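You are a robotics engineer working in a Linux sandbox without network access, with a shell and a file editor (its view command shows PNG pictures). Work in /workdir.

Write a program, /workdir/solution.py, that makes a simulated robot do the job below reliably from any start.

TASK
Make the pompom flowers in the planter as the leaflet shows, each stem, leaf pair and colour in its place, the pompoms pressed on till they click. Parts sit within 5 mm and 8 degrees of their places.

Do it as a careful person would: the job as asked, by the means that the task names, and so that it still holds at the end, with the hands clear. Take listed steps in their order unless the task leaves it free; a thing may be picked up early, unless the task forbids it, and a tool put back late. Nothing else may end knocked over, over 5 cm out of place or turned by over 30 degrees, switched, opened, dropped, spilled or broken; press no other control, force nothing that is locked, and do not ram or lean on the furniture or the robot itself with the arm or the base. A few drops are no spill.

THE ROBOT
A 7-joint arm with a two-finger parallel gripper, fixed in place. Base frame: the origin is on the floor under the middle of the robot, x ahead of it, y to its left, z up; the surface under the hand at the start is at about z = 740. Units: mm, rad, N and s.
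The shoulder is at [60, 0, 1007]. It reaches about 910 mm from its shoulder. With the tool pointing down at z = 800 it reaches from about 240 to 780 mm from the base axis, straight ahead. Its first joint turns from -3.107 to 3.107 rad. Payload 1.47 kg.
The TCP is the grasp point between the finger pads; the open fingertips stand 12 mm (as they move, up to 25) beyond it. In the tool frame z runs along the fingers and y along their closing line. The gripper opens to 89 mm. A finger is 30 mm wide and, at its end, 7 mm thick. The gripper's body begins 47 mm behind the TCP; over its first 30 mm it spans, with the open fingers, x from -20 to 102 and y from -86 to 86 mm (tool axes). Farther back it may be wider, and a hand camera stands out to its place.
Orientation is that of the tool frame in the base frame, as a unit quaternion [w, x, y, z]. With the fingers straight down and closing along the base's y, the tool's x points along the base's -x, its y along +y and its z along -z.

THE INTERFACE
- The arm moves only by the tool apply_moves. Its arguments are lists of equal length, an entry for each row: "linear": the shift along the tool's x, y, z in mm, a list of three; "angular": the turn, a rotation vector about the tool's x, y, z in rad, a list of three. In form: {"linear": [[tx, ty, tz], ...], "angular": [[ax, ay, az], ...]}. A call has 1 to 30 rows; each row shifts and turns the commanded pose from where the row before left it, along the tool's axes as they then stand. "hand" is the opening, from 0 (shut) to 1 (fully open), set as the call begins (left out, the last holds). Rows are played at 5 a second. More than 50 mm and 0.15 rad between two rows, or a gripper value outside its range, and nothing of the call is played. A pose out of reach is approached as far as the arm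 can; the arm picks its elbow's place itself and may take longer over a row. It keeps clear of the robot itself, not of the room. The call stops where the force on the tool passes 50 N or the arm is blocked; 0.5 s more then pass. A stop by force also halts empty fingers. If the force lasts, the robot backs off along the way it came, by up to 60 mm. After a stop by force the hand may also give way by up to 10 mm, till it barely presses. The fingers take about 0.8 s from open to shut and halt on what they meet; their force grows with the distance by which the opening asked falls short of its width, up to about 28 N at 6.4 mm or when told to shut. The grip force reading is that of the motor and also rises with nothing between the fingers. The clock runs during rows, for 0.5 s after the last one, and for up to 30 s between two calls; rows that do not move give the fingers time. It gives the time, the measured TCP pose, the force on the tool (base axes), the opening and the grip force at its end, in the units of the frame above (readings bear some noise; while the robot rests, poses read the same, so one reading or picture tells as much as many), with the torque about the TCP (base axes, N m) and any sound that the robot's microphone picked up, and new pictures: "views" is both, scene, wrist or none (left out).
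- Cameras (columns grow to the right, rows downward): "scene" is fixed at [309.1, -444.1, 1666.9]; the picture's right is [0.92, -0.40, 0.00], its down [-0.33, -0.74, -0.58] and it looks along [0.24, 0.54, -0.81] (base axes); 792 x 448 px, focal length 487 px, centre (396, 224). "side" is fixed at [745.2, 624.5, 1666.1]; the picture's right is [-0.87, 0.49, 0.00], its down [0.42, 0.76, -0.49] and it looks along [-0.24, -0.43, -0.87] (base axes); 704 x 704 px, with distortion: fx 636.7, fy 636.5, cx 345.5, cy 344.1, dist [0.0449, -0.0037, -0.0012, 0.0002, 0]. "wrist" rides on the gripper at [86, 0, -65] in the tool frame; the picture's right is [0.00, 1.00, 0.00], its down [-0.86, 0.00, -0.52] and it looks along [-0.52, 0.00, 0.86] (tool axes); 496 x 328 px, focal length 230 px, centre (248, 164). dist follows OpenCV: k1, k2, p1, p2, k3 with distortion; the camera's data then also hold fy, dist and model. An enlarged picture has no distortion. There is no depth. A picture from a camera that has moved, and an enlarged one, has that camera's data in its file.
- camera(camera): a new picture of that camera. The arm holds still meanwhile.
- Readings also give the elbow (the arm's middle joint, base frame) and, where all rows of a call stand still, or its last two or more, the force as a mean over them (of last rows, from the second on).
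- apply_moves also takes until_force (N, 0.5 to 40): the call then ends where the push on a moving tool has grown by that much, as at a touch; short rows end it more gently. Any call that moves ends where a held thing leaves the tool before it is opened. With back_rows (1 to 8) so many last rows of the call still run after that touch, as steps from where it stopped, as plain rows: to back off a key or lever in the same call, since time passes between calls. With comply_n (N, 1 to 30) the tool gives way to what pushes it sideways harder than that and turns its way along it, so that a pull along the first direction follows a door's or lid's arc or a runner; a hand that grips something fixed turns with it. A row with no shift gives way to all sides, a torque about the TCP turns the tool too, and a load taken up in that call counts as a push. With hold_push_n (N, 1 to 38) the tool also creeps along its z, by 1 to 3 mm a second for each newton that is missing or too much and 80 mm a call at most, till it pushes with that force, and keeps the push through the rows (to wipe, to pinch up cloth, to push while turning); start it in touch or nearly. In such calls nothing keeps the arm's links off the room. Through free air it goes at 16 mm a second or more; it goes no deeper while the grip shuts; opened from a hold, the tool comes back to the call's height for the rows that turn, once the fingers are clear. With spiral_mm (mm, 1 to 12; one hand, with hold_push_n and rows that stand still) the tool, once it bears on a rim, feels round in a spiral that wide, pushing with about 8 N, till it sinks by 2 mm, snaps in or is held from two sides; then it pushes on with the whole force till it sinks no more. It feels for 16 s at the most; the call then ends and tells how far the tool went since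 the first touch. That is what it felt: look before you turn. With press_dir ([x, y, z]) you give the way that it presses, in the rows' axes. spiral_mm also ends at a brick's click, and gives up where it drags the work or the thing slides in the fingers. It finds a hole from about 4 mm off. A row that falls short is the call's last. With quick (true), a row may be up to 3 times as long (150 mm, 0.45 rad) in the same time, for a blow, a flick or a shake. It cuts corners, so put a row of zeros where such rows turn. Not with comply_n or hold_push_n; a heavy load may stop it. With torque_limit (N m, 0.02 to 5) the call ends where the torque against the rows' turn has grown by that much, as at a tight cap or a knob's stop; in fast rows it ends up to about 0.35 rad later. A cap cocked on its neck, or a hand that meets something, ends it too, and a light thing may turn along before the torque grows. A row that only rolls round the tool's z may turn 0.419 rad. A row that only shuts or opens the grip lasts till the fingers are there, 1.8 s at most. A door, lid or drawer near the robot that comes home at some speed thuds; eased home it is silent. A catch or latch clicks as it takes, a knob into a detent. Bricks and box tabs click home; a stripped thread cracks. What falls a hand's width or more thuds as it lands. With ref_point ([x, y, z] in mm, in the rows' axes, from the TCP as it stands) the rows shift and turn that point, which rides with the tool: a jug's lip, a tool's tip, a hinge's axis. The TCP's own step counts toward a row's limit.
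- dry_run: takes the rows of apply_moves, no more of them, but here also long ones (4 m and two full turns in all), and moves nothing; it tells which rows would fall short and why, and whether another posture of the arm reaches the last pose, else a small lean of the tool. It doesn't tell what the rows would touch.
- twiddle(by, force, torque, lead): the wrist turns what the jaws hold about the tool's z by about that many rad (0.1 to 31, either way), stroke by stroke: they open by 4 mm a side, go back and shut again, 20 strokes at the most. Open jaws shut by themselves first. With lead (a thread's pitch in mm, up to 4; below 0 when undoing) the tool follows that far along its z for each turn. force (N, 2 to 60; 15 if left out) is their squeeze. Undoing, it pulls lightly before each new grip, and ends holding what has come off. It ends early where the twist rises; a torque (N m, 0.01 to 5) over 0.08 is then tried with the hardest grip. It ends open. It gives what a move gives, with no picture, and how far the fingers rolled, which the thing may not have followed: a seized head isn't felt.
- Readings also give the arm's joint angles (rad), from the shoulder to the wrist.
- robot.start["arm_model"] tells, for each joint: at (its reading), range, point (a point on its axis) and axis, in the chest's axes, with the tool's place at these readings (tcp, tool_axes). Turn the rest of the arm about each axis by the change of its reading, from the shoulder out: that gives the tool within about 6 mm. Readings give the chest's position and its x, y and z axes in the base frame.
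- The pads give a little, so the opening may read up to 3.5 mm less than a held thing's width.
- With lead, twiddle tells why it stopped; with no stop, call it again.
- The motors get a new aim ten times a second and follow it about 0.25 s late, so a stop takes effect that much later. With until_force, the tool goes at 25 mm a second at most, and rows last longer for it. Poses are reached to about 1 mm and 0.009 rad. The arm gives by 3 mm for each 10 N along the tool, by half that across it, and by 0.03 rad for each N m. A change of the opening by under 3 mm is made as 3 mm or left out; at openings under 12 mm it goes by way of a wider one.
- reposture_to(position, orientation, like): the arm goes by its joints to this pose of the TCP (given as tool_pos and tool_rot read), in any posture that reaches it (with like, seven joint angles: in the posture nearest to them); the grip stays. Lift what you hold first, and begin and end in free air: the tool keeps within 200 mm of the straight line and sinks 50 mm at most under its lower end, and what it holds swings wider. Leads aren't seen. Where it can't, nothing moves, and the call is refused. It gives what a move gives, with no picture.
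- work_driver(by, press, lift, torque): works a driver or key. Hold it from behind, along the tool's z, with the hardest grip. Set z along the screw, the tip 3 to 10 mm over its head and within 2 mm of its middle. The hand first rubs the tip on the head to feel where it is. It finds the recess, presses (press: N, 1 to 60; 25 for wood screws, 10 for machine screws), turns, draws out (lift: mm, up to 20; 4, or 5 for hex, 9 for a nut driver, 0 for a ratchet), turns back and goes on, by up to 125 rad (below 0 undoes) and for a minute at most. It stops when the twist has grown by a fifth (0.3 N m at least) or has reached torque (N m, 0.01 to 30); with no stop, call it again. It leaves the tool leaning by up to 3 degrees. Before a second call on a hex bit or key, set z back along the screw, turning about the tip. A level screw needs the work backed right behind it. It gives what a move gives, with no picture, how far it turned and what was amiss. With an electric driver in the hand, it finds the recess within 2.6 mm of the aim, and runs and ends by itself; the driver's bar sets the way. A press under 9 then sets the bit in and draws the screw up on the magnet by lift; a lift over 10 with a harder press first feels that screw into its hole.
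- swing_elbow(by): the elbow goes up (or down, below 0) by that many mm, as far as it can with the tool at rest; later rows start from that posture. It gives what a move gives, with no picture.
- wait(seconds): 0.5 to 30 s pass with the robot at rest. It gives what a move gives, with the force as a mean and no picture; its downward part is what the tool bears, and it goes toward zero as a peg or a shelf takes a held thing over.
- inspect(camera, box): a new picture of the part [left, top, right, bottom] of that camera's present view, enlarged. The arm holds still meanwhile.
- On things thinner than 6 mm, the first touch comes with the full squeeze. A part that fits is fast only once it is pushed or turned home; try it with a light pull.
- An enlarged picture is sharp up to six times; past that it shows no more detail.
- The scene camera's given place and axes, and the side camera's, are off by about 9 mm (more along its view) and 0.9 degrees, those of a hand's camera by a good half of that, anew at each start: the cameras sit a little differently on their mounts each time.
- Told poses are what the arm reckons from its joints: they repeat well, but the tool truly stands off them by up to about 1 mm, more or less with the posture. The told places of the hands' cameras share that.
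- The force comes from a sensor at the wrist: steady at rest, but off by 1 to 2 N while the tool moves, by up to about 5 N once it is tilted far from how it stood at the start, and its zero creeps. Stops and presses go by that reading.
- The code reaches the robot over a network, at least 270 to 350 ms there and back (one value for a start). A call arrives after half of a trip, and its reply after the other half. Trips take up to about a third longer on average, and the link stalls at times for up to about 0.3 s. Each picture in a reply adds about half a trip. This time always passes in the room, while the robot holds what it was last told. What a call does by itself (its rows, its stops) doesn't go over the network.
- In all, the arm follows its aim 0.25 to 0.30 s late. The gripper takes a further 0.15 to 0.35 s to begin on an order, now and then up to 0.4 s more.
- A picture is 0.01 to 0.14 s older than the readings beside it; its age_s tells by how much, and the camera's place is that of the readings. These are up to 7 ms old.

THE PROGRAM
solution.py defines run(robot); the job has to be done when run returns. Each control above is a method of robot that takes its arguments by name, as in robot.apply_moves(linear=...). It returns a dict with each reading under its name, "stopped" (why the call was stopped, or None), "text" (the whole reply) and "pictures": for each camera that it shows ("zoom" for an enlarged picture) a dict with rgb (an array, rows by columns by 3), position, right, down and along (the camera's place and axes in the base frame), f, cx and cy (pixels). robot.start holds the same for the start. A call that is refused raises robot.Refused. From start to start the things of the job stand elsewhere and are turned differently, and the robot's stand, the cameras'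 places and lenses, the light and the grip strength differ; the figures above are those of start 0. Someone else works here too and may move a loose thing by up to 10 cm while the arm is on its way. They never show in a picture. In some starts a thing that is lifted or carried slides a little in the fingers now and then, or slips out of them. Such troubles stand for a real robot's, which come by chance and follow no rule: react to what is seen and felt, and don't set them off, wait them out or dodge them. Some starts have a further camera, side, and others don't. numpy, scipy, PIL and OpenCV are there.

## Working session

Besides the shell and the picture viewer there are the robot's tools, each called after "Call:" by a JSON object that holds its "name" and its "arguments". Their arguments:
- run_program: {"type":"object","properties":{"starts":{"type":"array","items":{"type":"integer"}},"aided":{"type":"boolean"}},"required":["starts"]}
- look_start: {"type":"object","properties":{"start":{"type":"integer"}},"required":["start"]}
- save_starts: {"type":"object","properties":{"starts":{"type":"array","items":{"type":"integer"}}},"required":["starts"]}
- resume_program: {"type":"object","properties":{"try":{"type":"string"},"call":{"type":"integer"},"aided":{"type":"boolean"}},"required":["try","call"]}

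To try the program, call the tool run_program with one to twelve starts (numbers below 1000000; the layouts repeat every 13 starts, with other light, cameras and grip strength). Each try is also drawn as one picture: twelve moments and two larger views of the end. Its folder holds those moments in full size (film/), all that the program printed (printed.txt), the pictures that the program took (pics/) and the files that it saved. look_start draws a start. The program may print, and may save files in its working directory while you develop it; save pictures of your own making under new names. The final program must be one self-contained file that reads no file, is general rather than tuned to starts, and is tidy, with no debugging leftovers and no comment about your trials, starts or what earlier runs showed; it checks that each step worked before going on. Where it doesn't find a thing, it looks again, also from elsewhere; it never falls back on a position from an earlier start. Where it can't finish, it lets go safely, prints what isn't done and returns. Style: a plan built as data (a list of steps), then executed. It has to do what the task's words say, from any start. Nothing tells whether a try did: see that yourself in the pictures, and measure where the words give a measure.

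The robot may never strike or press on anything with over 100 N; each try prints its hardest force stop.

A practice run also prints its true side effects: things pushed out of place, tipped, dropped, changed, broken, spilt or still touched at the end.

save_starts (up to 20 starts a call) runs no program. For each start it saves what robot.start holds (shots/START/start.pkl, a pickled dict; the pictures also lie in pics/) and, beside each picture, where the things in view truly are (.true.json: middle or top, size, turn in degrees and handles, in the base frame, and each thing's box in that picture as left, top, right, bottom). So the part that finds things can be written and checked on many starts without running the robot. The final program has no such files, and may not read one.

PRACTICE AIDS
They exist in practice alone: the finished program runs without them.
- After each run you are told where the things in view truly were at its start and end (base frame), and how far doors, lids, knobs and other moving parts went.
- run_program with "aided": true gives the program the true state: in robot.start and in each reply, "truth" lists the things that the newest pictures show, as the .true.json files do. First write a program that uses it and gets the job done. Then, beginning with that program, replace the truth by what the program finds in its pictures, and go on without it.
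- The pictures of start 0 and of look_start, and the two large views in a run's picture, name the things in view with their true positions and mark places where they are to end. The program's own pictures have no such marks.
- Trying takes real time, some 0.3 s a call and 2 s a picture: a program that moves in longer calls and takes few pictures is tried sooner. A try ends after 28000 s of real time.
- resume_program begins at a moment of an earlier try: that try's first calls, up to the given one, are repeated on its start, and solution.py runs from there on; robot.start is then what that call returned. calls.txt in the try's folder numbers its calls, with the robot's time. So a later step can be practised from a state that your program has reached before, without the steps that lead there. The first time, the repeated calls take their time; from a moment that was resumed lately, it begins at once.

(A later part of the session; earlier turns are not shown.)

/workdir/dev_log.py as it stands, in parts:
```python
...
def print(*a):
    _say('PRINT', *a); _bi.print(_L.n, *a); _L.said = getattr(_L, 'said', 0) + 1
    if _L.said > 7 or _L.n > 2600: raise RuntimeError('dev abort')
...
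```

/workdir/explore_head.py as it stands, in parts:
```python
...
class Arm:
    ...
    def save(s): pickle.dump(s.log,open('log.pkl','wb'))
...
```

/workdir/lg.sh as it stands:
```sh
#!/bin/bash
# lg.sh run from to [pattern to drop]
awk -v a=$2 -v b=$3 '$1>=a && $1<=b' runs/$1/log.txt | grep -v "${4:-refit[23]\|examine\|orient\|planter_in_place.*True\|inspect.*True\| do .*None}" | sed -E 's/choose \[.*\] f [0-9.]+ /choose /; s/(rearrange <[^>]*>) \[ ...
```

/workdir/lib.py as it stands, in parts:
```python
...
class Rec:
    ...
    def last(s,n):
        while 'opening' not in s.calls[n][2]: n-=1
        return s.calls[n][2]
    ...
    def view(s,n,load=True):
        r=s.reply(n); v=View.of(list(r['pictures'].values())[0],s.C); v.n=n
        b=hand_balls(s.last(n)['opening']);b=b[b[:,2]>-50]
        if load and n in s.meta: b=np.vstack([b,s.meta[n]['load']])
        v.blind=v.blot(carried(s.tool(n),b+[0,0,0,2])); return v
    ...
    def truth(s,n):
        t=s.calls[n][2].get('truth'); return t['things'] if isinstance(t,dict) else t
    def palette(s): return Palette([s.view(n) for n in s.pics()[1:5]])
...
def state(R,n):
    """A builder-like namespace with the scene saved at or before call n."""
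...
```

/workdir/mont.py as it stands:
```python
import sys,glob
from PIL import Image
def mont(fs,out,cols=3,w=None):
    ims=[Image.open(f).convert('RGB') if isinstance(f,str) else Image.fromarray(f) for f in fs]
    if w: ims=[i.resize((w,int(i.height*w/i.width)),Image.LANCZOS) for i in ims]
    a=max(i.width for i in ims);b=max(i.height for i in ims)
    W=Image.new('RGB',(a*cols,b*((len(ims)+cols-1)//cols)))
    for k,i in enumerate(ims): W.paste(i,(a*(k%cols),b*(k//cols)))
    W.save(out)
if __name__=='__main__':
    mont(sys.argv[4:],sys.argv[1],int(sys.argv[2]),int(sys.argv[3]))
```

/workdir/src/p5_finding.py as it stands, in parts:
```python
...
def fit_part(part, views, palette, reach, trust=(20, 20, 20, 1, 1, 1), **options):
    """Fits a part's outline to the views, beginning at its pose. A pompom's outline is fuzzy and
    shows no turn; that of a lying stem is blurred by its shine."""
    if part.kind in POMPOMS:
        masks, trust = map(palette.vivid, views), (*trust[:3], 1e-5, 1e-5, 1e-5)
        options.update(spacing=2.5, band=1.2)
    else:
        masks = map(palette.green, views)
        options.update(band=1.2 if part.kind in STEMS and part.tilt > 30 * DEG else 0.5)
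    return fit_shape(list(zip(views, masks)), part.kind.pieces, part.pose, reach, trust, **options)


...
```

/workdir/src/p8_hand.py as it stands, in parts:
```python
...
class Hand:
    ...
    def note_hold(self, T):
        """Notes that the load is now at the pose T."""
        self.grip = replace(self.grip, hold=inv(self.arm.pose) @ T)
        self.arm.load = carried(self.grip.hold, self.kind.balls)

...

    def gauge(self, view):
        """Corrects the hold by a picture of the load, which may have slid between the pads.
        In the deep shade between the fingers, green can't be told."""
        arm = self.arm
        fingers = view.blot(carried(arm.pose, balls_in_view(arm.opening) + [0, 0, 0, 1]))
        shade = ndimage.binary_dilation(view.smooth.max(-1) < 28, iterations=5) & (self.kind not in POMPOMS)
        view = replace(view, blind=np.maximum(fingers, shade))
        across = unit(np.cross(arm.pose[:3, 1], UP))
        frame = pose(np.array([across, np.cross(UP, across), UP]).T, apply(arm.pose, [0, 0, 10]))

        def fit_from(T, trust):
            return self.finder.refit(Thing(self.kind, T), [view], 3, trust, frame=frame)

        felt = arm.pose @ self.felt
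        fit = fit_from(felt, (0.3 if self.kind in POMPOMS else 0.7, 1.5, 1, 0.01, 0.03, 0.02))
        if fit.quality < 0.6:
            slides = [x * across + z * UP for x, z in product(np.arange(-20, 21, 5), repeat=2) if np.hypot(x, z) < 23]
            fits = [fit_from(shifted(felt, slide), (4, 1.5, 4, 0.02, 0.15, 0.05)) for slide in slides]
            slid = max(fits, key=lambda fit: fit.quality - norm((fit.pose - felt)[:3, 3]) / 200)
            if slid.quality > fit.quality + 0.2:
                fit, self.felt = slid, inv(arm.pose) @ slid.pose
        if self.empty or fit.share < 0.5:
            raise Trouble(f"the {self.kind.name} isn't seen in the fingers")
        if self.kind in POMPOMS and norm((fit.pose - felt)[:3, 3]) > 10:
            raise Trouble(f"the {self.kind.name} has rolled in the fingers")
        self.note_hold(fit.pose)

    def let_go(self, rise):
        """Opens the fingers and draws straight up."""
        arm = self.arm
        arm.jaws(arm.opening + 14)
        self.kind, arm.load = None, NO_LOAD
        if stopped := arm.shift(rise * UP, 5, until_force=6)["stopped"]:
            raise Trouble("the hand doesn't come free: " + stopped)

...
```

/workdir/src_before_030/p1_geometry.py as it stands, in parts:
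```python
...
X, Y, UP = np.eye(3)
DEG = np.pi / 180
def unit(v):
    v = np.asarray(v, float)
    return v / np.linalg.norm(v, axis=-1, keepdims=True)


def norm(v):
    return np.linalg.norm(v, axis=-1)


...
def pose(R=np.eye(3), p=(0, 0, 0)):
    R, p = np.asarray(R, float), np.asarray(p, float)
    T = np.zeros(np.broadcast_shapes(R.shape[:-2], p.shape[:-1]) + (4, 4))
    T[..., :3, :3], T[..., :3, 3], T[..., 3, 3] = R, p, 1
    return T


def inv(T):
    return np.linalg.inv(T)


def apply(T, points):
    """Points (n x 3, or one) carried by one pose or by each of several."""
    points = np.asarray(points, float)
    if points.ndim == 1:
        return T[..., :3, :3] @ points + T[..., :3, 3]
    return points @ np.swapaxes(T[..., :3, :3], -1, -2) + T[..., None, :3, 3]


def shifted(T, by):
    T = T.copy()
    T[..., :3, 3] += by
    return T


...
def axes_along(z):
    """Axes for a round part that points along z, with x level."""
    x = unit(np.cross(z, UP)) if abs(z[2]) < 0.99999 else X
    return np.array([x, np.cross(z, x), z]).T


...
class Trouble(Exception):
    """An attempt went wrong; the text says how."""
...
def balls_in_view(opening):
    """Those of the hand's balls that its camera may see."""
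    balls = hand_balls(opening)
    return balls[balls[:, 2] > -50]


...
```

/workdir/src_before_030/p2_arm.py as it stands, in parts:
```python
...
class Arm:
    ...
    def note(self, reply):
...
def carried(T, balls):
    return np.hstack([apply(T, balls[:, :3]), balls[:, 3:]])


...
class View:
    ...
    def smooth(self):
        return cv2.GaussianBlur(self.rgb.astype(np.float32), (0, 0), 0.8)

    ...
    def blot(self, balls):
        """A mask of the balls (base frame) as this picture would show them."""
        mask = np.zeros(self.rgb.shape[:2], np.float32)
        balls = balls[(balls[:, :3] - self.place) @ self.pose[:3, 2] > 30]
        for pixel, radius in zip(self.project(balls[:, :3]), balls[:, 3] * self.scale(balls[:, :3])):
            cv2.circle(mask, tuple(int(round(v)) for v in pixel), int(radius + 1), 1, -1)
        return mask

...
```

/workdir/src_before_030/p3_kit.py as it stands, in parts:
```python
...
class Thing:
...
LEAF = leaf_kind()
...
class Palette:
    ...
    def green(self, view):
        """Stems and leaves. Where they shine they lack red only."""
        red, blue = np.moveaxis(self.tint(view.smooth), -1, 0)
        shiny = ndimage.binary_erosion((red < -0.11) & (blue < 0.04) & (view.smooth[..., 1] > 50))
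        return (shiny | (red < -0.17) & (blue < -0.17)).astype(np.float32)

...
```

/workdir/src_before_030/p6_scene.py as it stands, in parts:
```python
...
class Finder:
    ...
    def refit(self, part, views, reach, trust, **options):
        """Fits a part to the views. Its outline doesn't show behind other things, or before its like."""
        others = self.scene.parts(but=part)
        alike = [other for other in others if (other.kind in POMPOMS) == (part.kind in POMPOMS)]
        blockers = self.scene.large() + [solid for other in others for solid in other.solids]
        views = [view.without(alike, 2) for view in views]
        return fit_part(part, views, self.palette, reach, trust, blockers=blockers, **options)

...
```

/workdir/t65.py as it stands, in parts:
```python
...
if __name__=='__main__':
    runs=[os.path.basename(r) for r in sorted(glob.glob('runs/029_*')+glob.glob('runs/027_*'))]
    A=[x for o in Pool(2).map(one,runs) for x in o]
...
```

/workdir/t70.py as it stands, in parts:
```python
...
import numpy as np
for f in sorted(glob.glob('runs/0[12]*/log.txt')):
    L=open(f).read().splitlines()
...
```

```bash
cd /workdir && ./lg.sh 029_start165 535 600 | cut -c1-200; cat runs/029_start165/printed.txt | head; cat > t71.py <<'E'
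exec(open('lib.py').read())
R=Rec('029_start165');n=559
v=R.view(n);b=state(R,n);b.arm.note(R.last(n));g=b.finder.palette.green(v)
sh=ndimage.binary_dilation(v.smooth.max(-1)<28,iterations=5)
m=np.dstack([sh*120,g*255,v.blot(carried(b.arm.pose, balls_in_view(b.arm.opening) + [0, 0, 0, 1]))*200]).astype(np.uint8)
Image.fromarray(cv2.resize(np.hstack([v.rgb,m]),None,fx=1.5,fy=1.5)).save('v/a.png')
E
python t71.py
```

```text
 535 1156 ! [340.4 298.7 770.5] F [1.5, 1.4, 0.1] op 17.2 touch
 538 1162 lay_down -> None (from 532)
 538 1162 rearrange <leaf pair [731.5 346.4 756.4] tilt 0.0 yaw -153 err[ 91.5 -40.6 4.4] tilt 28 dyaw -83.8> -> None (from 521)
 544 1175 locate leaf pair -> <leaf pair [339.7 297.7 750.4] tilt 0.0 yaw 60 err[-0.3 -0.3 0.4] tilt 0 dyaw -0.0> (from 538)
 544 1175 choose -> <grip w17 o34 cost 2.4 at [10.5 -0. 30.1] axis [-50. -0. -87.]> (from 544)
 549 1192 refit1 share 1.00 len 110 q 0.97 moved [-0.4 0.4 0. ] turned [-0. 0. 0.3] <leaf pair [339.3 298.1 750.5] tilt 0.0 yaw 60 err[-0.7 0.1 0.5] tilt 0 dyaw 0.3>
 555 1203 take <leaf pair [339.7 297.7 750.4] tilt 0.0 yaw 60 err[ -0.3 -0.3 -49.6] tilt 0 dyaw -0.0> <grip w17 o34 cost 2.4 at [10.5 -0. 30.1] axis [-50. -0. -87.]> -> None (from 544)
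 559 1211 refit1 share 0.37 len 45 q 0.39 moved [-0.5 -0.3 0. ] turned [-0.1 -0. -0.1] <leaf pair [480. 26.4 971.4] tilt 0.3 yaw -63 err[ 0. 0.4 -0.6] tilt 0 dyaw -0.0>
 559 1211 PRINT leaf pair at hole 2: the leaf pair isn't seen in the fingers
 563 1232 ! [ 441.4 -140.1 771.6] F [1.7, 1.6, 0.5] op 16.8 touch
 566 1237 lay_down -> None (from 560)
 569 1247 free -> None (from 559)
559 leaf pair at hole 2: the leaf pair isn't seen in the fingers
1140 All five flowers are built.
turns 3 calls 1140 pics 353 sim 2798 real 1718 cpu 148
```

View /workdir/v/a.png

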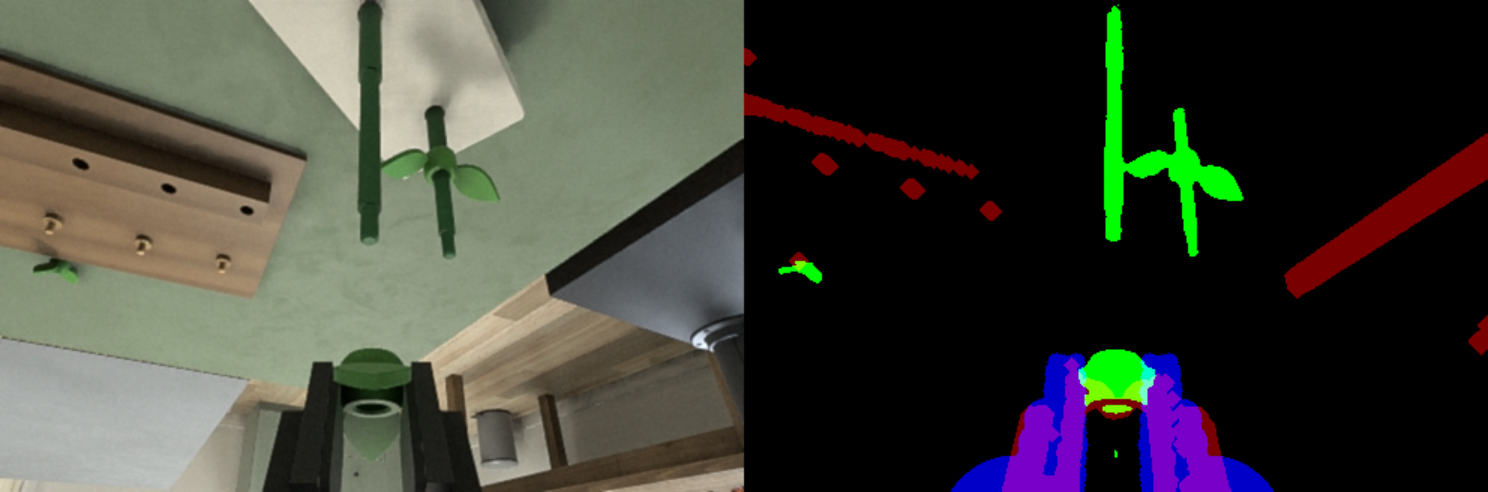

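```bash
cd /workdir && cat > t72.py <<'E'
exec(open('lib.py').read())
import re
_fs=fit_shape;BAND=[0.5]
def fit_shape(*a,**k):
    if k.get('band')==0.5: k['band']=BAND[0]
    return _fs(*a,**k)
def one(run):
    R=Rec(run);fresh=None
    for l in open('runs/'+run+'/log.txt'):
        m=re.match(r'\s*(\d+)\s+\d+ take <(leaf pair|\w+ stem)',l)
        if m and 'RAISED' not in l: fresh=m[2]
        if ' lay_down' in l: fresh=None
        m=re.match(r'\s*(\d+)\s+\d+ +refit1 .*<(leaf pair|\w+ stem)',l)
        if m and fresh==m[2]:
            n=int(m[1]);kind=next(k for k in (*STEMS,LEAF) if k.name==fresh);fresh=None
            b=state(R,n);arm=b.arm;arm.note(R.last(n));L=R.meta[n]['load'][:,:3]
            if kind is LEAF:
                x=unit(L[3]-L[6]);z=unit((L[3]+L[6])/2-L[0]);hold=pose(np.array([x,np.cross(z,x),z]).T,L[0]-7*z)
            else: z=unit(L[-1]-L[0]);hold=pose(axes_along(z),L[0]-5*z)
            b.scene.loose=[p for p in b.scene.loose if p.kind is not kind];v=R.view(n);row=[]
            fingers = v.blot(carried(arm.pose, balls_in_view(arm.opening) + [0, 0, 0, 1]))
            shade = ndimage.binary_dilation(v.smooth.max(-1) < 28, iterations=5)
            across = unit(np.cross(arm.pose[:3, 1], UP))
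            frame = pose(np.array([across, np.cross(UP, across), UP]).T, apply(arm.pose, [0, 0, 10]))
            for band in (0.5,0.8):
                for dark in (0,1):
                    BAND[0]=band
                    f=b.finder.refit(Thing(kind,arm.pose@hold),[replace(v,blind=np.maximum(fingers,shade*dark))],3,(0.7, 1.5, 1, 0.01, 0.03, 0.02),frame=frame)
                    p=Thing(kind,f.pose);t=min((t for t in R.truth(n) if t['name']==kind.name),key=lambda t:norm(p.centre-t['centre']))
                    row.append((f.share,f.length,norm((p.centre-t['centre'])[:2]),abs(p.tilt/DEG-t['tilt'])))
            OUT.append((run,n,kind is LEAF,row))
OUT=[]
for run in sorted(glob.glob('runs/029_*')+glob.glob('runs/027_*')+glob.glob('runs/026_*')): one(os.path.basename(run))
for leaf in (0,1):
    A=np.array([o[3] for o in OUT if o[2]==leaf]);print('leaf' if leaf else 'stem',len(A))
    for k in range(4): print(' share',np.percentile(A[:,k,0],[0,2,10,50]),'len',np.percentile(A[:,k,1],[0,5,50]),'err',np.percentile(A[:,k,2],[50,95,100]),'tilt',np.percentile(A[:,k,3],[50,95,100]))
for o in OUT:
    if min(r[0] for r in o[3])<0.6: print(o[:3],np.array(o[3])[:,0],np.array(o[3])[:,1])
E
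timeout 570 python t72.py 2>&1 | tail -40 | cut -c1-200
```

```text
Traceback (most recent call last):
  File "/workdir/t72.py", line 33, in <module>
    for run in sorted(glob.glob('runs/029_*')+glob.glob('runs/027_*')+glob.glob('runs/026_*')): one(os.path.basename(run))
                                                                                                ~~~^^^^^^^^^^^^^^^^^^^^^^^
  File "/workdir/t72.py", line 19, in one
    else: z=unit(L[-1]-L[0]);hold=pose(axes_along(z),L[0]-5*z)
                 ~^^^^
IndexError: index -1 is out of bounds for axis 0 with size 0
```

```bash
cd /workdir && sed -i "s/^            if kind is LEAF:/            if len(L)!=len(kind.balls): continue\n            if kind is LEAF:/" t72.py && timeout 570 python t72.py 2>&1 | tail -40 | cut -c1-200
```

```text
stem 140
 share [0.71 0.77 0.86 0.98] len [ 49.5   61.42 128.25] err [0.88 1.87 3.21] tilt [0.4  0.83 2.18]
 share [0.72 0.8  0.94 1.  ] len [ 49.5  55.5 108. ] err [0.88 1.87 3.19] tilt [0.41 0.83 2.16]
 share [0.88 0.89 0.93 1.  ] len [ 49.5  60.  126. ] err [0.87 1.84 3.27] tilt [0.42 0.84 2.12]
 share [0.82 0.94 0.99 1.  ] len [ 49.5  55.5 108. ] err [0.82 1.84 3.26] tilt [0.41 0.82 2.12]
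leaf 108
 share [0.37 0.83 0.89 0.97] len [33.   38.02 57.75] err [0.71 1.62 2.26] tilt [0.35 1.08 3.69]
 share [0.39 0.9  0.92 0.99] len [27.  34.5 49.5] err [0.7  1.65 2.31] tilt [0.32 1.12 3.78]
 share [0.41 0.86 0.9  0.97] len [33.   37.5  57.75] err [0.68 1.63 2.29] tilt [0.32 1.2  2.87]
 share [0.43 0.9  0.93 1.  ] len [28.5 34.5 49.5] err [0.67 1.64 2.31] tilt [0.31 1.25 3.04]
('029_start165', 559, True) [0.37 0.39 0.41 0.43] [45.  42.  43.5 42. ]
```

```bash
cd /workdir && cat ed.py && python - <<'E'
exec(open('ed.py').read())
import re
p='src/p8_hand.py';s=open(p).read()
a=s.index("    def gauge(self, view):");b=s.index("    def let_go(self, rise):")
s=s[:a]+'''    def gauge(self, view):
        """Corrects the hold by a picture of the load, which may have slid between the pads. A ball slides farthest."""
        arm, ball = self.arm, self.kind in POMPOMS
        view = replace(view, blind=view.blot(carried(arm.pose, balls_in_view(arm.opening) + [0, 0, 0, 1])))
        across = unit(np.cross(arm.pose[:3, 1], UP))
        frame = pose(np.array([across, np.cross(UP, across), UP]).T, apply(arm.pose, [0, 0, 10]))

        def fit_from(T, trust):
            return self.finder.refit(Thing(self.kind, T), [view], 3, trust, frame=frame, band=0.8)

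        felt = arm.pose @ self.felt
        fit = fit_from(felt, (0.3 if ball else 0.7, 1.5, 1, 0.01, 0.03, 0.02))
        if ball and fit.quality < 0.6:
            slides = [x * across + z * UP for x, z in product(np.arange(-20, 21, 5), repeat=2) if np.hypot(x, z) < 23]
            fits = [fit_from(shifted(felt, slide), (4, 1.5, 4, 0.02, 0.15, 0.05)) for slide in slides]
            slid = max(fits, key=lambda fit: fit.quality - norm((fit.pose - felt)[:3, 3]) / 200)
            if slid.quality > fit.quality + 0.2:
                fit, self.felt = slid, inv(arm.pose) @ slid.pose
        if self.empty or fit.share < 0.5:
            raise Trouble(f"the {self.kind.name} isn't seen in the fingers")
        if ball and norm((fit.pose - felt)[:3, 3]) > 10:
            raise Trouble(f"the {self.kind.name} has rolled in the fingers")
        self.note_hold(fit.pose)

'''+s[b:]
open(p,'w').write(s)
p='src/p5_finding.py';s=open(p).read()
s=s.replace('options.update(band=1.2 if part.kind in STEMS and part.tilt > 30 * DEG else 0.5)','options.setdefault("band", 1.2 if part.kind in STEMS and part.tilt > 30 * DEG else 0.5)')
open(p,'w').write(s)
E
grep -n "band" src/*.py | cut -c1-160; ./mk.sh dev_log.py; awk 'length>120' src/*.py
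```

```text
def sub(f,a,b,n=1):
    f='/workdir/src/'+f if f[0]=='p' else '/workdir/'+f
    s=open(f).read(); assert s.count(a)>=1,(f,a); open(f,'w').write(s.replace(a,b) if n==0 else s.replace(a,b,n))
def cut(f,a,b,new):
    f='/workdir/src/'+f if f[0]=='p' else '/workdir/'+f
    s=open(f).read(); i=s.index(a); j=s.index(b,i+1) if b else len(s); open(f,'w').write(s[:i]+new+s[j:])
src/p4_fitting.py:51:    misses: np.ndarray  # for each point of the outline in view, its distance to an edge, in bands
src/p4_fitting.py:72:def fit_shape(sights, pieces, T, reach=6.0, trust=(20, 20, 20, 1, 1, 1), spacing=1.5, band=0.5, rounds=12,
src/p4_fitting.py:76:    sights: (view, mask) pairs. An edge is first sought within reach, in the end within band.
src/p4_fitting.py:83:        T, width = frame @ moved @ first, max(band, reach * 0.65 ** round_no)
src/p4_fitting.py:101:            return Fit(T, np.abs(miss) / band, np.concatenate(sides), len(miss) * spacing)
src/p5_finding.py:41:    return fit_shape(sights, kind.pieces, T, reach, ON_THE_TABLE, spacing=6, band=2)
src/p5_finding.py:185:        options.update(spacing=2.5, band=1.2)
src/p5_finding.py:188:        options.setdefault("band", 1.2 if part.kind in STEMS and part.tilt > 30 * DEG else 0.5)
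src/p5_finding.py:341:    rough = [(kind, fit_shape(sights, kind.pieces, T, spacing=3, band=0.8, rounds=6, blockers=blockers))
src/p6_scene.py:205:        fit = fit_shape(sights, PLANTER.pieces, self.scene.planter, 4, ON_THE_TABLE / 20, spacing=6, band=2)
src/p8_hand.py:82:            return self.finder.refit(Thing(self.kind, T), [view], 3, trust, frame=frame, band=0.8)
```

```bash
cd /workdir && sed -n 105,371p src/p5_finding.py
```

```text
def find_leaflet(views, palette, bare):
    chart = np.where(bare, 0, mean_map([(view, palette.white(view)) for view in views], TABLE))
    score, T = best_rectangle(chart, (60, 210), np.arange(-60, 61, 2) * DEG, TABLE, sides=[(-1, 0)])
    return [Thing(LEAFLET, T @ pose(p=[-60, 0, 0]))] if score > 0.45 else []


def find_walls(bare):
    """Walls are taken to stand along the table's far edge and its two ends."""
    middle, size, angle = cv2.minAreaRect(CELLS[bare][:, :2].astype(np.float32))
    walls = []
    for k in range(4):
        R = turn((angle + 90 * k) * DEG * UP)
        if R[0, 0] > -0.7:
            walls.append(Solid(pose(R, np.r_[middle, TABLE] + (size[k % 2] / 2 + 200) * R[:, 0]), (200, 2000, 2000)))
    return walls


# ---------------------------------------------------------------- the planter's holes

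def find_hole(view, palette, place, reach):
    """The pixel of the middle of the dark hole nearest to a place on the planter, or None."""
    scale, pixel = view.scale(place), view.project(place)
    span = (reach + 2 * HOLE_RADIUS) * scale
    fine = max(1.0, 5 / scale)
    offsets = np.stack(np.meshgrid(*[np.arange(-span, span, 1 / fine)] * 2), -1)
    light = sample(view.rgb.mean(-1).astype(np.float32), pixel + offsets)
    dark = (light < 0.62 * np.percentile(light, 70)) & (sample(palette.green(view), pixel + offsets) < 0.5)
    labels, count = ndimage.label(ndimage.binary_fill_holes(ndimage.binary_opening(dark, iterations=2)))
    area = np.pi * (HOLE_RADIUS * scale * fine) ** 2 * -view.ray(pixel)[2]
    found = []
    for label in range(1, count + 1):
        blob = labels == label
        if 0.55 * area < blob.sum() < 1.5 * area and blob[1:-1, 1:-1].sum() == blob.sum():
            middle = offsets[blob].mean(0)
            if norm(offsets[blob] - middle).max() < 1.35 * HOLE_RADIUS * scale:
                found.append(pixel + middle)
    found = [spot for spot in found if view.shows(view.at_height(spot, place[2]), 0.9 * HOLE_RADIUS * scale)]
    return min(found, key=lambda spot: norm(spot - pixel), default=None)


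def hole_rim(planter, hole):
    """Where a hole (-2 to 2) turns dark, just under its chamfer."""
    return apply(planter, [HOLE_PITCH * hole, 0, -0.8])


def calibrate(views, palette, planter):
    """The camera's true pose in its told one and the planter's pose, from the holes in the views."""
    seen = [(view, hole, find_hole(view, palette, hole_rim(planter, hole), 20))
            for view in views for hole in range(-2, 3)]
    seen = [sighting for sighting in seen if sighting[2] is not None]
    if len(seen) < 14:
        raise Trouble("too few of the planter's holes are seen")

    def poses(x):
        return pose(turn(x[3:6]), x[:3]), nudged(planter, np.r_[x[6:9], 0, 0, x[9]])

    def misses(x):
        correction, place = poses(x)
        rows = [x[:9] / [40, 40, 80, 0.06, 0.06, 0.06, 100, 100, 0.1]]
        for view, hole, pixel in seen:
            rim, true = hole_rim(place, hole), replace(view, pose=view.told @ correction)
            rows.append((true.project(rim) - pixel) / true.scale(rim))
        return np.concatenate(rows)

    sizes = [1, 1, 1, 0.005, 0.005, 0.005, 1, 1, 1, 0.01]
    result = least_squares(misses, np.zeros(10), x_scale=sizes, loss="soft_l1", f_scale=0.3)
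    if np.median(np.abs(result.fun)) > 0.5:
        raise Trouble("the planter's holes don't agree between the pictures")
    return poses(result.x)


# ---------------------------------------------------------------- finding pompoms

def fit_part(part, views, palette, reach, trust=(20, 20, 20, 1, 1, 1), **options):
    """Fits a part's outline to the views, beginning at its pose. A pompom's outline is fuzzy and
    shows no turn; that of a lying stem is blurred by its shine."""
    if part.kind in POMPOMS:
        masks, trust = map(palette.vivid, views), (*trust[:3], 1e-5, 1e-5, 1e-5)
        options.update(spacing=2.5, band=1.2)
    else:
        masks = map(palette.green, views)
        options.setdefault("band", 1.2 if part.kind in STEMS and part.tilt > 30 * DEG else 0.5)
    return fit_shape(list(zip(views, masks)), part.kind.pieces, part.pose, reach, trust, **options)


def disc(view, centre, radius):
    return view.blot(np.array([[*centre, radius]])) > 0


def spot_pompoms(view, palette, height):
    """Kind and rough middle of each pompom in one picture, were it at about that height."""
    vivid = palette.vivid(view)
    if view.blind is not None:
        vivid = vivid * (view.blind < 0.5)
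    whole = ndimage.binary_fill_holes(ndimage.binary_closing(np.pad(vivid, 3), iterations=2))[3:-3, 3:-3]
    depth = ndimage.distance_transform_edt(np.pad(whole, 1))[1:-1, 1:-1]
    spots = []
    while depth.max() > 3:
        pixel = np.array(np.unravel_index(depth.argmax(), depth.shape)[::-1])
        radius, middle = depth.max(), view.at_height(pixel, height)
        cv2.circle(depth, tuple(int(v) for v in pixel), int(1.5 * radius), 0, -1)
        if 0.6 < radius / view.scale(middle) / FLUFF_RADIUS < 1.6:
            face = disc(view, middle, 0.8 * radius / view.scale(middle)) & (vivid > 0)
            if face.any():
                spots.append((palette.pompom_of(view.rgb[face].mean(0)), middle, radius))
    return spots


def find_pompoms(views, palette, height, blockers):
    """The pompoms that at least two of the views show, as if they stood upright."""
    spots = [(view, *spot) for view in views for spot in spot_pompoms(view, palette, height)]
    found = []
    for kind in POMPOMS:
        rays = [(view.place, unit(middle - view.place)) for view, seen, middle, _ in spots if seen is kind]
        fits = []
        for (a, along_a), (b, along_b) in combinations(rays, 2):
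            (s, t), *_ = np.linalg.lstsq(np.array([along_a, -along_b]).T, b - a, rcond=None)
            ends = np.array([a + s * along_a, b + t * along_b])
            if norm(ends[0] - ends[1]) < 14 and TABLE + 8 < ends[0, 2] < SKY:
                guess = Thing(kind, pose(p=ends.mean(0) - kind.middle))
                fits.append(fit_part(guess, views, palette, 8, blockers=blockers))
        best = max(fits, key=lambda fit: fit.share, default=None)
        if best and best.share > 0.55:
            found.append(Thing(kind, best.pose))
    return found


@cache
def socket_poses():
    """Poses about a pompom's middle whose z points each way that its socket might."""
    return pose([axes_along(way) for way in globe(9000)])


def find_socket(view, palette, centre):
    """The way a pompom's socket points, if the picture shows its wooden bead amid the tufts; else None."""
    tint = palette.tint(cv2.GaussianBlur(view.smooth, (0, 0), 0.25 * view.scale(centre)))
    own = np.median(tint[disc(view, centre, POMPOM_RADIUS)], axis=0)
    wooden = np.float32(np.clip(1 - norm(tint - BEAD_TINT) / norm(own - BEAD_TINT), 0, 1) * (1 - palette.green(view)))
    poses = shifted(socket_poses(), centre)
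    poses = poses[angle_between(poses[:, :3, 2], view.place - apply(poses, 20 * UP)) < 78.5 * DEG]
    bead, tufts = (sample(wooden, view.project(apply(poses, lathe([ring])))) for ring in ((5.0, 20.0), (9.5, 19.5)))
    scores, ways = np.percentile(bead, 25, axis=1) - np.median(tufts, axis=1), poses[:, :3, 2]
    if scores.max() < 0.5:
        return None
    return unit((np.maximum(0, scores - 0.7 * scores.max()) * (ways @ ways[scores.argmax()] > 0.97)) @ ways)


# ---------------------------------------------------------------- finding stems and leaves

VOXEL = 3.0


def carve(sights, middle, radius, blockers):
    """The points round middle that are green in two sights, and green or hidden in the others."""
    span = np.arange(-radius, radius, VOXEL)
    points = grid(middle[0] + span, middle[1] + span, np.arange(TABLE + 1.5, SKY - 30, VOXEL), 0)[:, :3]
    green = np.array([sample(mask, view.project(points)) > 0.3 for view, mask in sights])
    points, green = points[green.sum(0) > 1], green[:, green.sum(0) > 1]
    hidden = np.array([view.hidden(points, blockers) for view, _ in sights])
    green &= ~hidden & np.array([view.shows(points) for view, _ in sights])
    return points[(green.sum(0) > 1) & (green | hidden).all(0)]


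def longest_run(cloud, random):
    """The ends of the straight stretch that holds most of the cloud, and which points it holds."""
    best = np.zeros(len(cloud), bool)
    for a, b in cloud[random.integers(len(cloud), size=(150, 2))]:
        if 15 < norm(b - a) < 160:
            along = (cloud - a) @ unit(b - a)
            near = norm(cloud - a - np.outer(along, unit(b - a))) < 9
            order = np.sort(along[near])
            breaks = order[:-1][np.diff(order) > 9] + 1
            held = near & (np.searchsorted(breaks, along) == np.searchsorted(breaks, 0))
            best = held if held.sum() > best.sum() else best
    if best.sum() < 3:
        return cloud[:2], np.ones(len(cloud), bool)
    middle = cloud[best].mean(0)
    axis = np.linalg.svd(cloud[best] - middle, full_matrices=False)[2][0]
    along = (cloud[best] - middle) @ (axis := axis * np.sign(axis[2] + 1e-9))
    return middle + np.outer([along.min(), along.max()], axis), best


def drawn_out(ends, sights, blockers):
    """The ends moved apart for as long as the pictures that show their line show it green."""
    ways, steps = unit(ends - ends[::-1]), np.arange(0, 80, VOXEL)
    points = ends + np.multiply.outer(steps, ways) + np.multiply.outer([-2.5, 0, 2.5], UP)[:, None, None]
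    seen = np.array([view.shows(points) & ~view.hidden(points, blockers) for view, _ in sights])
    green = np.array([sample(mask, view.project(points)) > 0.3 for view, mask in sights])
    goes_on = ((green | ~seen).all(0) & seen.any(0)).any(0)
    goes_on &= np.cumsum(~goes_on, axis=0) < 3
    return ends + (steps * goes_on.T).max(1, keepdims=True) * ways


def stem_guesses(ends, scene):
    """Kinds and poses of the stems that might stretch between two ends, the lower one first."""
    axis, length = unit(ends[1] - ends[0]), norm(ends[1] - ends[0])
    if axis[2] > 0.9:
        foot = ends[1] - (ends[1, 2] - scene.footing(ends[0])) / axis[2] * axis
        length = norm(ends[1] - foot)   # green things behind the stem may add to it
        return [(kind, pose(swing(UP, axis), foot)) for kind in STEMS if -17 < length - kind.length < 40]
    found = []
    for kind, way in product(STEMS, (axis, -axis)):
        spare = length - kind.length    # may be another part that touches the stem
        for slide in [] if spare < -22 else [0] if spare < 14 else [spare / 2, -spare / 2]:
            found.append((kind, pose(swing(UP, way), ends.mean(0) + (slide - kind.length / 2) * way)))
    return found


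def leaf_guesses(ends):
    axis, length = unit(ends[1] - ends[0]), norm(ends[1] - ends[0])
    if axis[2] > 0.9 or not 28 < length < 110:
        return []
    across = unit(np.cross(UP, axis))
    slides = [0] if 52 < length < 76 else [length / 2 - 32, 32 - length / 2]
    rolls = np.array([axis, across, np.cross(axis, across)]).T @ turn(np.outer(np.arange(0, 360, 45) * DEG, X))
    return [(LEAF, pose(R, ends.mean(0) + slide * axis - R @ LEAF.middle)) for slide, R in product(slides, rolls)]


def settled(part, scene):
    """A part that is about at the floor's height rests on it. If about upright, a leaf pair stands
    exactly so; a stem may lean in its hole."""
    foot, axis = part.pose[:3, 3], part.pose[:3, 2]
    if part.kind is LEAF and part.tilt < 7 * DEG and abs(foot[2] - scene.floor(foot)) < 4:
        return Thing(LEAF, pose(swing(axis, UP) @ part.pose[:3, :3], [*part.centre[:2], scene.floor(foot)]))
    if part.kind in STEMS and part.tilt < 10 * DEG:
        return Thing(part.kind, shifted(part.pose, (scene.footing(foot + HOLE_DEPTH * axis) - foot[2]) * axis))
    gap = (part.points[:, 2] - scene.floor(part.points)).min()
    axes = axes_along(axis) if part.kind in STEMS else part.pose[:3, :3]
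    return Thing(part.kind, pose(axes, foot - gap * UP * (-5 < gap < (5 if part.kind in STEMS else 2))))


def likeliest(guesses, sights, palette, scene):
    """The part that accounts best for the pictures, fitted from the guesses; None if none fits."""
    views, blockers, fits = [view for view, _ in sights], scene.large(), []
    rough = [(kind, fit_shape(sights, kind.pieces, T, spacing=3, band=0.8, rounds=6, blockers=blockers))
             for kind, T in guesses]
    for kind, first in sorted(rough, key=lambda guess: -guess[1].evidence)[:3]:
        fit = fit_part(Thing(kind, first.pose), views, palette, 2.5, blockers=blockers)
        sunk = kind is LEAF and apply(fit.pose, kind.points)[:, 2].min() < TABLE - 5
        if first.share + fit.share > 1.1 and not sunk:
            part, ends = settled(Thing(kind, fit.pose), scene), apply(fit.pose, np.outer([0, kind.length], UP))
            beyond = norm(drawn_out(ends, sights, blockers) - ends).sum() if kind in STEMS else 0
            fits.append((first.evidence + fit.evidence - 10 * abs(part.pose[2, 3] - fit.pose[2, 3]) - 4 * beyond, part))
    return max(fits, key=lambda fit: fit[0])[1] if fits else None


def find_greens(views, palette, middle, radius, scene):
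    """The loose stems and leaf pairs round middle."""
    sights = [(view, palette.green(view)) for view in views]
    cloud, random, found = carve(sights, middle, radius, scene.large()), np.random.default_rng(0), []
    for part in scene.planted_parts():
        cloud = cloud[part.distance(cloud) > 7]
    while len(cloud) > 25:
        ends, held = longest_run(cloud, random)
        if held.sum() < 25:
            break
        guesses, longer = stem_guesses(ends, scene) + leaf_guesses(ends), drawn_out(ends, sights, scene.large())
        if norm(longer - ends).sum() > 10:
            guesses += stem_guesses(longer, scene)
        part = likeliest(guesses, sights, palette, scene)
        if part and (held & (near := part.distance(cloud) < 7)).sum() > 15:
            held = near | np.all([~view.without([part], 2.5).shows(cloud) for view in views], axis=0)
            found += [part] * all(other.distance(part.centre) > 3 for other in found)
        cloud = cloud[~held]
    return found
```

```bash
cd /workdir && cat src/p6_scene.py
```

```text
# ---------------------------------------------------------------- keeping track of the table

TABLE_TOP = block((1500, 1500, 100), [600, 0, TABLE - 100])
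UP_TO_THE_SKY = block((1500, 1500, 100), [600, 0, SKY - 115])


class Scene:
    """What stands where, as last seen."""

    def __init__(self):
        self.planter = None     # its pose
        self.boards, self.leaflet, self.walls = [], [], []
        self.bare = None        # the cells that are bare table
        self.loose = []
        self.unhandy = []       # parts as they lay when they couldn't be mounted from there
        self.planted = {}       # step: the pose of its part in the planter's frame
        self.stale = True       # things may be anywhere

    def planter_moved(self, seen_at):
        return norm(apply(seen_at, PLANTER.points) - apply(self.planter, PLANTER.points)).max() > 4

    def planted_part(self, step):
        return Thing(step.kind, self.planter @ self.planted[step])

    def planted_parts(self):
        return [self.planted_part(step) for step in self.planted]

    def parts(self, but=None):
        """All the parts that aren't in the hand, but for one."""
        return [part for part in self.loose + self.planted_parts()
                if but is None or part.kind is not but.kind or norm(part.centre - but.centre) > 12]

    def flower(self, hole):
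        """The steps whose parts are planted at a hole, from the stem up."""
        return [step for step in PLAN if step.hole == hole and step in self.planted]

    def supports(self):
        return [TABLE_TOP] + [board.solids[0] for board in self.boards]

    def blocks(self):
        """The planter and the rail that holds the stems."""
        rails = [board.solids[1] for board in self.boards if board.kind is BOARDS[0]]
        return rails + ([] if self.planter is None else Thing(PLANTER, self.planter).solids)

    def large(self):
        """The solids that may hide a part."""
        return self.blocks() + [solid for thing in self.leaflet for solid in thing.solids]

    def floor(self, points):
        """The height of the surface under each point. What is at an edge lies beside it, not on top."""
        heights = []
        for solid in self.supports()[1:] + self.blocks():
            top = solid.corners[:, 2].max()
            column = replace(solid, half=(*solid.half[:2], np.inf))
            over = (column.distance(points) < -3) & (points[..., 2] > top - 8)
            heights.append(np.where(over, top, TABLE))
        return np.max(heights, axis=0)

    def footing(self, point):
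        """The height on which an upright stem stands at a point: the floor's, or the bottom's of a hole."""
        bottoms = [apply(self.planter, [[HOLE_PITCH * hole, 0, -HOLE_DEPTH] for hole in range(-2, 3)])]
        bottoms += [apply(board.pose, RAIL_HOLES) for board in self.boards if board.kind is BOARDS[0]]
        return next((z for x, y, z in np.vstack(bottoms) if norm(point[:2] - [x, y]) < 8), self.floor(point))

    def pegs(self):
        return [solid for board in self.boards for solid in board.solids[-2 * len(PEGS[board.kind.name]):]]

    def standing(self, without=None):
        """Every solid that stands on the supports, but for one part's."""
        parts = [solid for part in self.parts(without) for solid in part.solids]
        return self.walls + self.large() + self.pegs() + parts

    def solids(self):
        return self.supports() + self.standing()

    def free_spots(self, near):
        """A few places of bare table with room round them, the best first."""
        inland = CELL * ndimage.distance_transform_edt(ndimage.binary_fill_holes(np.pad(self.bare, 1)))[1:-1, 1:-1]
        bare = ndimage.binary_erosion(self.bare, iterations=6) & (inland > 55)
        spots = (CELLS + TABLE * UP)[bare][::3]
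        solids = self.standing() + self.supports()[1:]
        room = np.min([solid.distance(spots + 10 * UP) for solid in solids] + [inland[bare][::3]], axis=0)
        cost = (np.maximum(0, 150 - room) / 50) ** 2 + ((norm(spots - [60, 0, TABLE]) - 480) / 90) ** 2
        cost += norm(spots - near) / 400 + 100 * (room < 50)
        chosen = []
        while len(chosen) < 5 and cost.min() < 100:
            chosen.append(spots[cost.argmin()])
            cost[norm(spots - chosen[-1]) < 70] = np.inf
        return chosen


class Finder:
    """Looks over the table and keeps the scene up to date."""

    # Where the camera goes along y for a survey, and which side of the hand it is on.
    STATIONS = ((110, -1), (-390, -1), (-170, 1), (330, 1), (560, 1), (-600, -1))

    def __init__(self, eye, scene):
        self.eye, self.arm, self.scene = eye, eye.arm, scene
        self.palette = None
        self.surveys = 0

    def anything(self):
        """What to keep clear of when parts may stand anywhere."""
        return self.scene.solids() + [UP_TO_THE_SKY]

    def from_the_sky(self, point, radius, directions):
        """A close-up taken with the whole hand higher than anything on the table."""
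        overhang = max(25, self.arm.load[:, 2].max(initial=0))
        height = max(SKY + 75 + overhang - point[2], 3 * radius, 160)
        places = point + directions * height / directions[:, 2:]
        blockers = [solid for solid in self.scene.large() if solid.distance(point) > 0.9 * min(radius, 30)]
        return self.eye.look(point, radius, places, blockers=blockers, solids=self.anything())

    def all_round(self, point, radius):
        """Up to three close-ups from directions as well spread as the room allows, out of those
        that show the ground there."""
        directions, views = from_above(np.arange(0, 360, 30) * DEG, np.array([50, 63, 78]) * DEG), []
        rays = np.r_[point[:2], self.scene.floor(point) + 8] + np.multiply.outer(np.arange(0, 300, 10), directions)
        clear = np.all([solid.distance(rays) > 0 for solid in self.scene.large()], axis=(0, 1))
        directions = directions[clear] if clear.sum() > 8 else directions
        while len(views) < 3:
            used = np.array([unit(view.place - point) for view in views]).reshape(-1, 1, 3)
            apart = angle_between(directions, used).min(0, initial=np.pi)
            aside = np.abs(directions @ unit(np.cross(*used[:, 0]))) > 0.35 if len(views) == 2 else True
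            choices = ((apart > 32 * DEG) & aside, apart > 32 * DEG, apart > 20 * DEG, apart > 12 * DEG)
            looks = (self.from_the_sky(point, radius, directions[choice]) for choice in choices if choice.any())
            if (view := next(filter(None, looks), None)) is None:
                break
            views.append(view)
        return views

    def sweep(self):
        """Wide pictures of the whole table; each sweep takes them from other places.
        After the first, enlarged ones are added, which show a stem that lies far off."""
        scene, views, details = self.scene, [], []
        x = (520, 430, 580)[self.surveys % 3]
        self.surveys += 1
        for y, side in self.STATIONS:
            target = pose(hand_down(side * np.pi / 2), [x, y - 86 * side, SKY + 110])
            postures, good = self.arm.kinematics.inverse(target)
            if good[0] and self.arm.gaps(target, postures, solids=self.anything())[0] > 50:
                self.arm.travel(target)
                if self.arm.opening < FULL_OPEN - 5:
                    self.arm.jaws(FULL_OPEN)
                views.append(self.eye.picture())
                details += self.eye.quarters() if scene.planter is not None else []
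            if len(views) == 4 and not scene.walls:
                self.palette = Palette(views)
                self.chart(views)
        return views, details

    def chart(self, views):
        scene = self.scene
        scene.bare = chart_table(views, self.palette)
        scene.walls = find_walls(scene.bare)
        scene.leaflet = find_leaflet(views, self.palette, scene.bare) or scene.leaflet

    def calibrate(self, planter):
        """Finds how the camera truly sits on the hand, and gives the planter's exact pose."""
        views = []
        for way, (elevation, height) in zip(range(0, 360, 45), cycle([(55 * DEG, 260), (70 * DEG, 400)])):
            ways = azimuth(planter[:3, 0]) + (way + np.array([-15, 0, 15])) * DEG
            places = planter[:3, 3] + from_above(ways, elevation) * height / np.sin(elevation)
            target = self.eye.viewpoint(planter[:3, 3], 90, places, self.scene.large(), self.anything())
            if target is not None:
                self.arm.travel(target)
                views.append(self.eye.close_up([hole_rim(planter, -2), hole_rim(planter, 2)], 30))
        self.eye.correction, planter = calibrate(views, self.palette, planter)
        return planter

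    def survey(self):
        """Finds everything anew."""
        scene = self.scene
        scene.stale = True
        views, details = self.sweep()
        planter = find_planter(views, self.palette, scene.walls, scene.planter)
        if scene.planter is None:
            planter = self.calibrate(planter)
            views = [replace(view, pose=view.told @ self.eye.correction) for view in views]
        self.note_planter(planter)
        self.chart(views)
        scene.boards = []
        for T in spot_boards(views, self.palette):
            top = self.from_the_sky(T[:3, 3], 120, from_above(np.arange(0, 360, 45) * DEG, [75 * DEG, 88 * DEG]))
            scene.boards.append(make_out_board([top] * (top is not None) + views, self.palette, T))
        self.check_row()
        pending = [step for step in PLAN if step not in scene.planted]
        if pending and self.surveys > 1:
            self.inspect_closely(pending[0])    # a part that got away may have fallen into its place
        self.take_stock(views + details)
        scene.stale = False

    def note_planter(self, planter):
        """The row counts from the robot's left, and keeps its sense if the planter is moved."""
        sense = -Y if self.scene.planter is None else self.scene.planter[:3, 0]
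        planter = planter @ pose(turn(np.pi * UP * (planter[:3, 0] @ sense < 0)))
        if self.scene.planter is None or self.scene.planter_moved(planter):
            self.scene.planter = planter

    def planter_in_place(self, view):
        sights = [white_sight(view, self.palette)]
        fit = fit_shape(sights, PLANTER.pieces, self.scene.planter, 4, ON_THE_TABLE / 20, spacing=6, band=2)
        return fit.share > 0.7

    def find_planter_again(self):
        """Looks for the planter round where it stood. The hand may be holding a part."""
        scene, views = self.scene, []
        for way in (90, 270):
            directions = from_above((way + np.array([-60, -30, 0, 30, 60])) * DEG, [65 * DEG, 80 * DEG])
            if self.from_the_sky(scene.planter[:3, 3], 100, directions):
                views.append(self.eye.picture())
        self.note_planter(find_planter(views or [self.eye.picture()], self.palette, scene.walls, scene.planter))

    def refit(self, part, views, reach, trust, **options):
        """Fits a part to the views. Its outline doesn't show behind other things, or before its like."""
        others = self.scene.parts(but=part)
        alike = [other for other in others if (other.kind in POMPOMS) == (part.kind in POMPOMS)]
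        blockers = self.scene.large() + [solid for other in others for solid in other.solids]
        views = [view.without(alike, 2) for view in views]
        return fit_part(part, views, self.palette, reach, trust, blockers=blockers, **options)

    def inspect(self, step, views):
        """Notes how the step's part sits at its place, if the views show it there."""
        scene, kind = self.scene, step.kind
        place = scene.planter @ step.place
        trust = (1.5, 1.5, 1.5, 0.03, 0.03, 1e-5) if kind in STEMS else (2.5, 2.5, 2, 0.04, 0.04, 0.2)
        fits = []
        for yaw in (0, 20, -20, 40, -40, 60, -60, 80, -80) if kind is LEAF else (0,):
            guess = Thing(kind, place @ pose(turn(yaw * DEG * UP)))
            fit = self.refit(guess, views, 5, trust, frame=pose(p=place[:3, 3]))
            if fit.share > 0.55 and norm(Thing(kind, fit.pose).centre - guess.centre) < 8:
                fits.append(fit)
                if fit.share > 0.75:
                    break
        if fits:
            scene.planted[step] = inv(scene.planter) @ max(fits, key=lambda fit: fit.share).pose
        return bool(fits)

    def inspect_closely(self, step):
        centre = apply(self.scene.planter @ step.place, step.kind.middle)
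        return self.inspect(step, self.all_round(centre, step.kind.radius + 15))

    def check_row(self):
        """Looks how all that was planted sits, and forgets what isn't there. What carries a part is there."""
        scene = self.scene
        if not scene.planted:
            return
        views = self.all_round(scene.planter[:3, 3] + 60 * UP, 150)
        if views and not self.planter_in_place(views[-1]):
            self.find_planter_again()
        for step in [step for step in reversed(PLAN) if step in scene.planted]:
            carries = step is not scene.flower(step.hole)[-1]
            if carries and step.kind in STEMS:
                continue
            if not (self.inspect(step, views) or self.inspect_closely(step) or carries):
                del scene.planted[step]

    def on_the_table(self, view, point):
        scene = self.scene
        return (point[0] > 170 and not view.hidden(point[None], scene.walls)[0]
                and not any(view.hidden(point[None] + 4 * UP, thing.solids)[0] for thing in scene.leaflet))

    def take_stock(self, views):
        """Notes the loose parts that the wide views show, and looks closely at every green one."""
        scene = self.scene
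        scene.loose = []
        for kind in set(POMPOMS) - {step.kind for step in scene.planted}:
            spots = [(radius * -view.ray(view.project(middle))[2], middle) for view in views
                     for seen, middle, radius in spot_pompoms(view, self.palette, TABLE + 24)
                     if seen is kind and self.on_the_table(view, middle)]
            if spots:
                scene.loose.append(Thing(kind, pose(p=max(spots, key=lambda spot: spot[0])[1] - kind.middle), 15))
        tried = []
        for end, height in ((0, 55), (1, 0)):
            for _ in range(10):
                spots = [patch[end] for view in views for patch in self.green_patches(view)]
                spots = [spot for spot in spots if all(norm(spot - other) > 30 for other in tried)]
                if not spots:
                    break
                tried.append(min(spots, key=lambda spot: norm(spot - self.arm.pose[:3, 3])))
                self.examine(np.mean([spot for spot in spots if norm(spot - tried[-1]) < 75], 0) + height * UP, 125)

    def green_patches(self, view):
        """For each green patch that no known part accounts for, its place on the table if it stands
        and if it lies."""
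        labels, count = ndimage.label(self.palette.green(view) > view.without(self.scene.parts(), 7).blind)
        patches = []
        for label in range(1, count + 1):
            points = view.at_height(np.argwhere(labels == label)[:, ::-1], TABLE + 15)
            foot = points[norm(points - view.place).argmin()]
            if len(points) > 90 * view.scale(foot) ** 2 > 15 and self.on_the_table(view, foot):
                patches.append((foot, points.mean(0)))
        return patches

    def examine(self, point, radius):
        """Looks closely at what lies round a point and notes it. Gives the parts and the views."""
        scene, views = self.scene, self.all_round(point, radius)
        if len(views) < 2:
            return [], views

        def covered(part):
            corners = Solid(part.pose @ pose(p=part.kind.middle), np.ptp(part.kind.points, axis=0) / 2, 3).corners
            return np.abs(corners - point)[:, :2].max() < radius + 20 and all(v.shows(corners).all() for v in views)

        found = find_greens(views, self.palette, point, radius + 20, scene)
        found += find_pompoms(views, self.palette, point[2], scene.large())
        planted = {step.kind for step in scene.planted if step.kind in POMPOMS}
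        found = [part for part in found if covered(part) and part.kind not in planted]

        def superseded(old):
            return covered(old) or any(norm(old.centre - new.centre) < 15 or old.kind is new.kind in POMPOMS
                                       for new in found)

        scene.loose = [old for old in scene.loose if not superseded(old)] + found
        return found, views

    def locate(self, kind):
        """A loose part of that kind, freshly and closely seen. If it isn't where it was noted,
        other things may have been moved too."""
        scene = self.scene
        for _ in range(4):
            surveyed = scene.stale
            if surveyed:
                self.survey()
            known = [part for part in scene.loose if part.kind is kind]
            if known:
                guess = min(known, key=self.handiness)
                found, views = self.examine(guess.centre, kind.radius + (30 if kind in STEMS else 40))
                found = [part for part in found if part.kind is kind]
                part = min(found, key=lambda part: norm(part.centre - guess.centre), default=None)
                if part and (surveyed or norm(part.centre - guess.centre) < guess.doubt):
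                    if kind in POMPOMS:
                        self.orient(part, views)
                    return part
            scene.stale = True
        raise Trouble(f"no {kind.name} is found")

    def handiness(self, part):
        """Lower for a part that stands upright, near the robot and near the hand. One that is by the planter
        comes first, before the flowers hem it in; one that couldn't be taken comes last."""
        scene = self.scene
        urgent = Thing(PLANTER, scene.planter).distance(part.centre) < 70
        stuck = any(norm(part.centre - other.centre) < 8 for other in scene.unhandy)
        way = norm(part.centre) / 3 + norm(part.centre - self.arm.pose[:3, 3])
        return way + 150 * min(part.tilt, 1) - 1000 * urgent + 2000 * stuck

    def orient(self, pompom, views):
        """Turns the pompom's pose to where its socket is, looking also from low down if need be.
        A socket that isn't seen is taken to be underneath, but with doubt if a whole side is hidden."""
        scene, centre = self.scene, pompom.centre
        if any(peg.distance(centre) < 10 for peg in scene.pegs()):
            return
        sockets = [socket for view in views if (socket := find_socket(view, self.palette, centre)) is not None]
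        ways, blockers = np.arange(0, 360, 15) * DEG, scene.standing(without=pompom)
        unseen = np.full(len(ways), np.pi)
        for apart, elevation in product((80 * DEG, 50 * DEG), (17 * DEG, 25 * DEG)):
            while not sockets and unseen.max() > apart:
                directions = from_above(ways[unseen > apart], elevation)
                places = np.vstack([centre + distance * directions for distance in (190, 280)])
                view = self.eye.look(centre, 27, places, blockers=blockers)
                if view is None:
                    break
                unseen = np.minimum(unseen, np.abs(wrap(ways - azimuth(view.place - centre))))
                sockets += [socket] if (socket := find_socket(view, self.palette, centre)) is not None else []
        if sockets:
            R = axes_along(-unit(np.sum(sockets, axis=0)))
            pompom.pose = pose(R, centre - R @ pompom.kind.middle)
        elif unseen.max() > 60 * DEG and not any(part.kind is pompom.kind for part in scene.unhandy):
            pompom.doubt = np.inf
```

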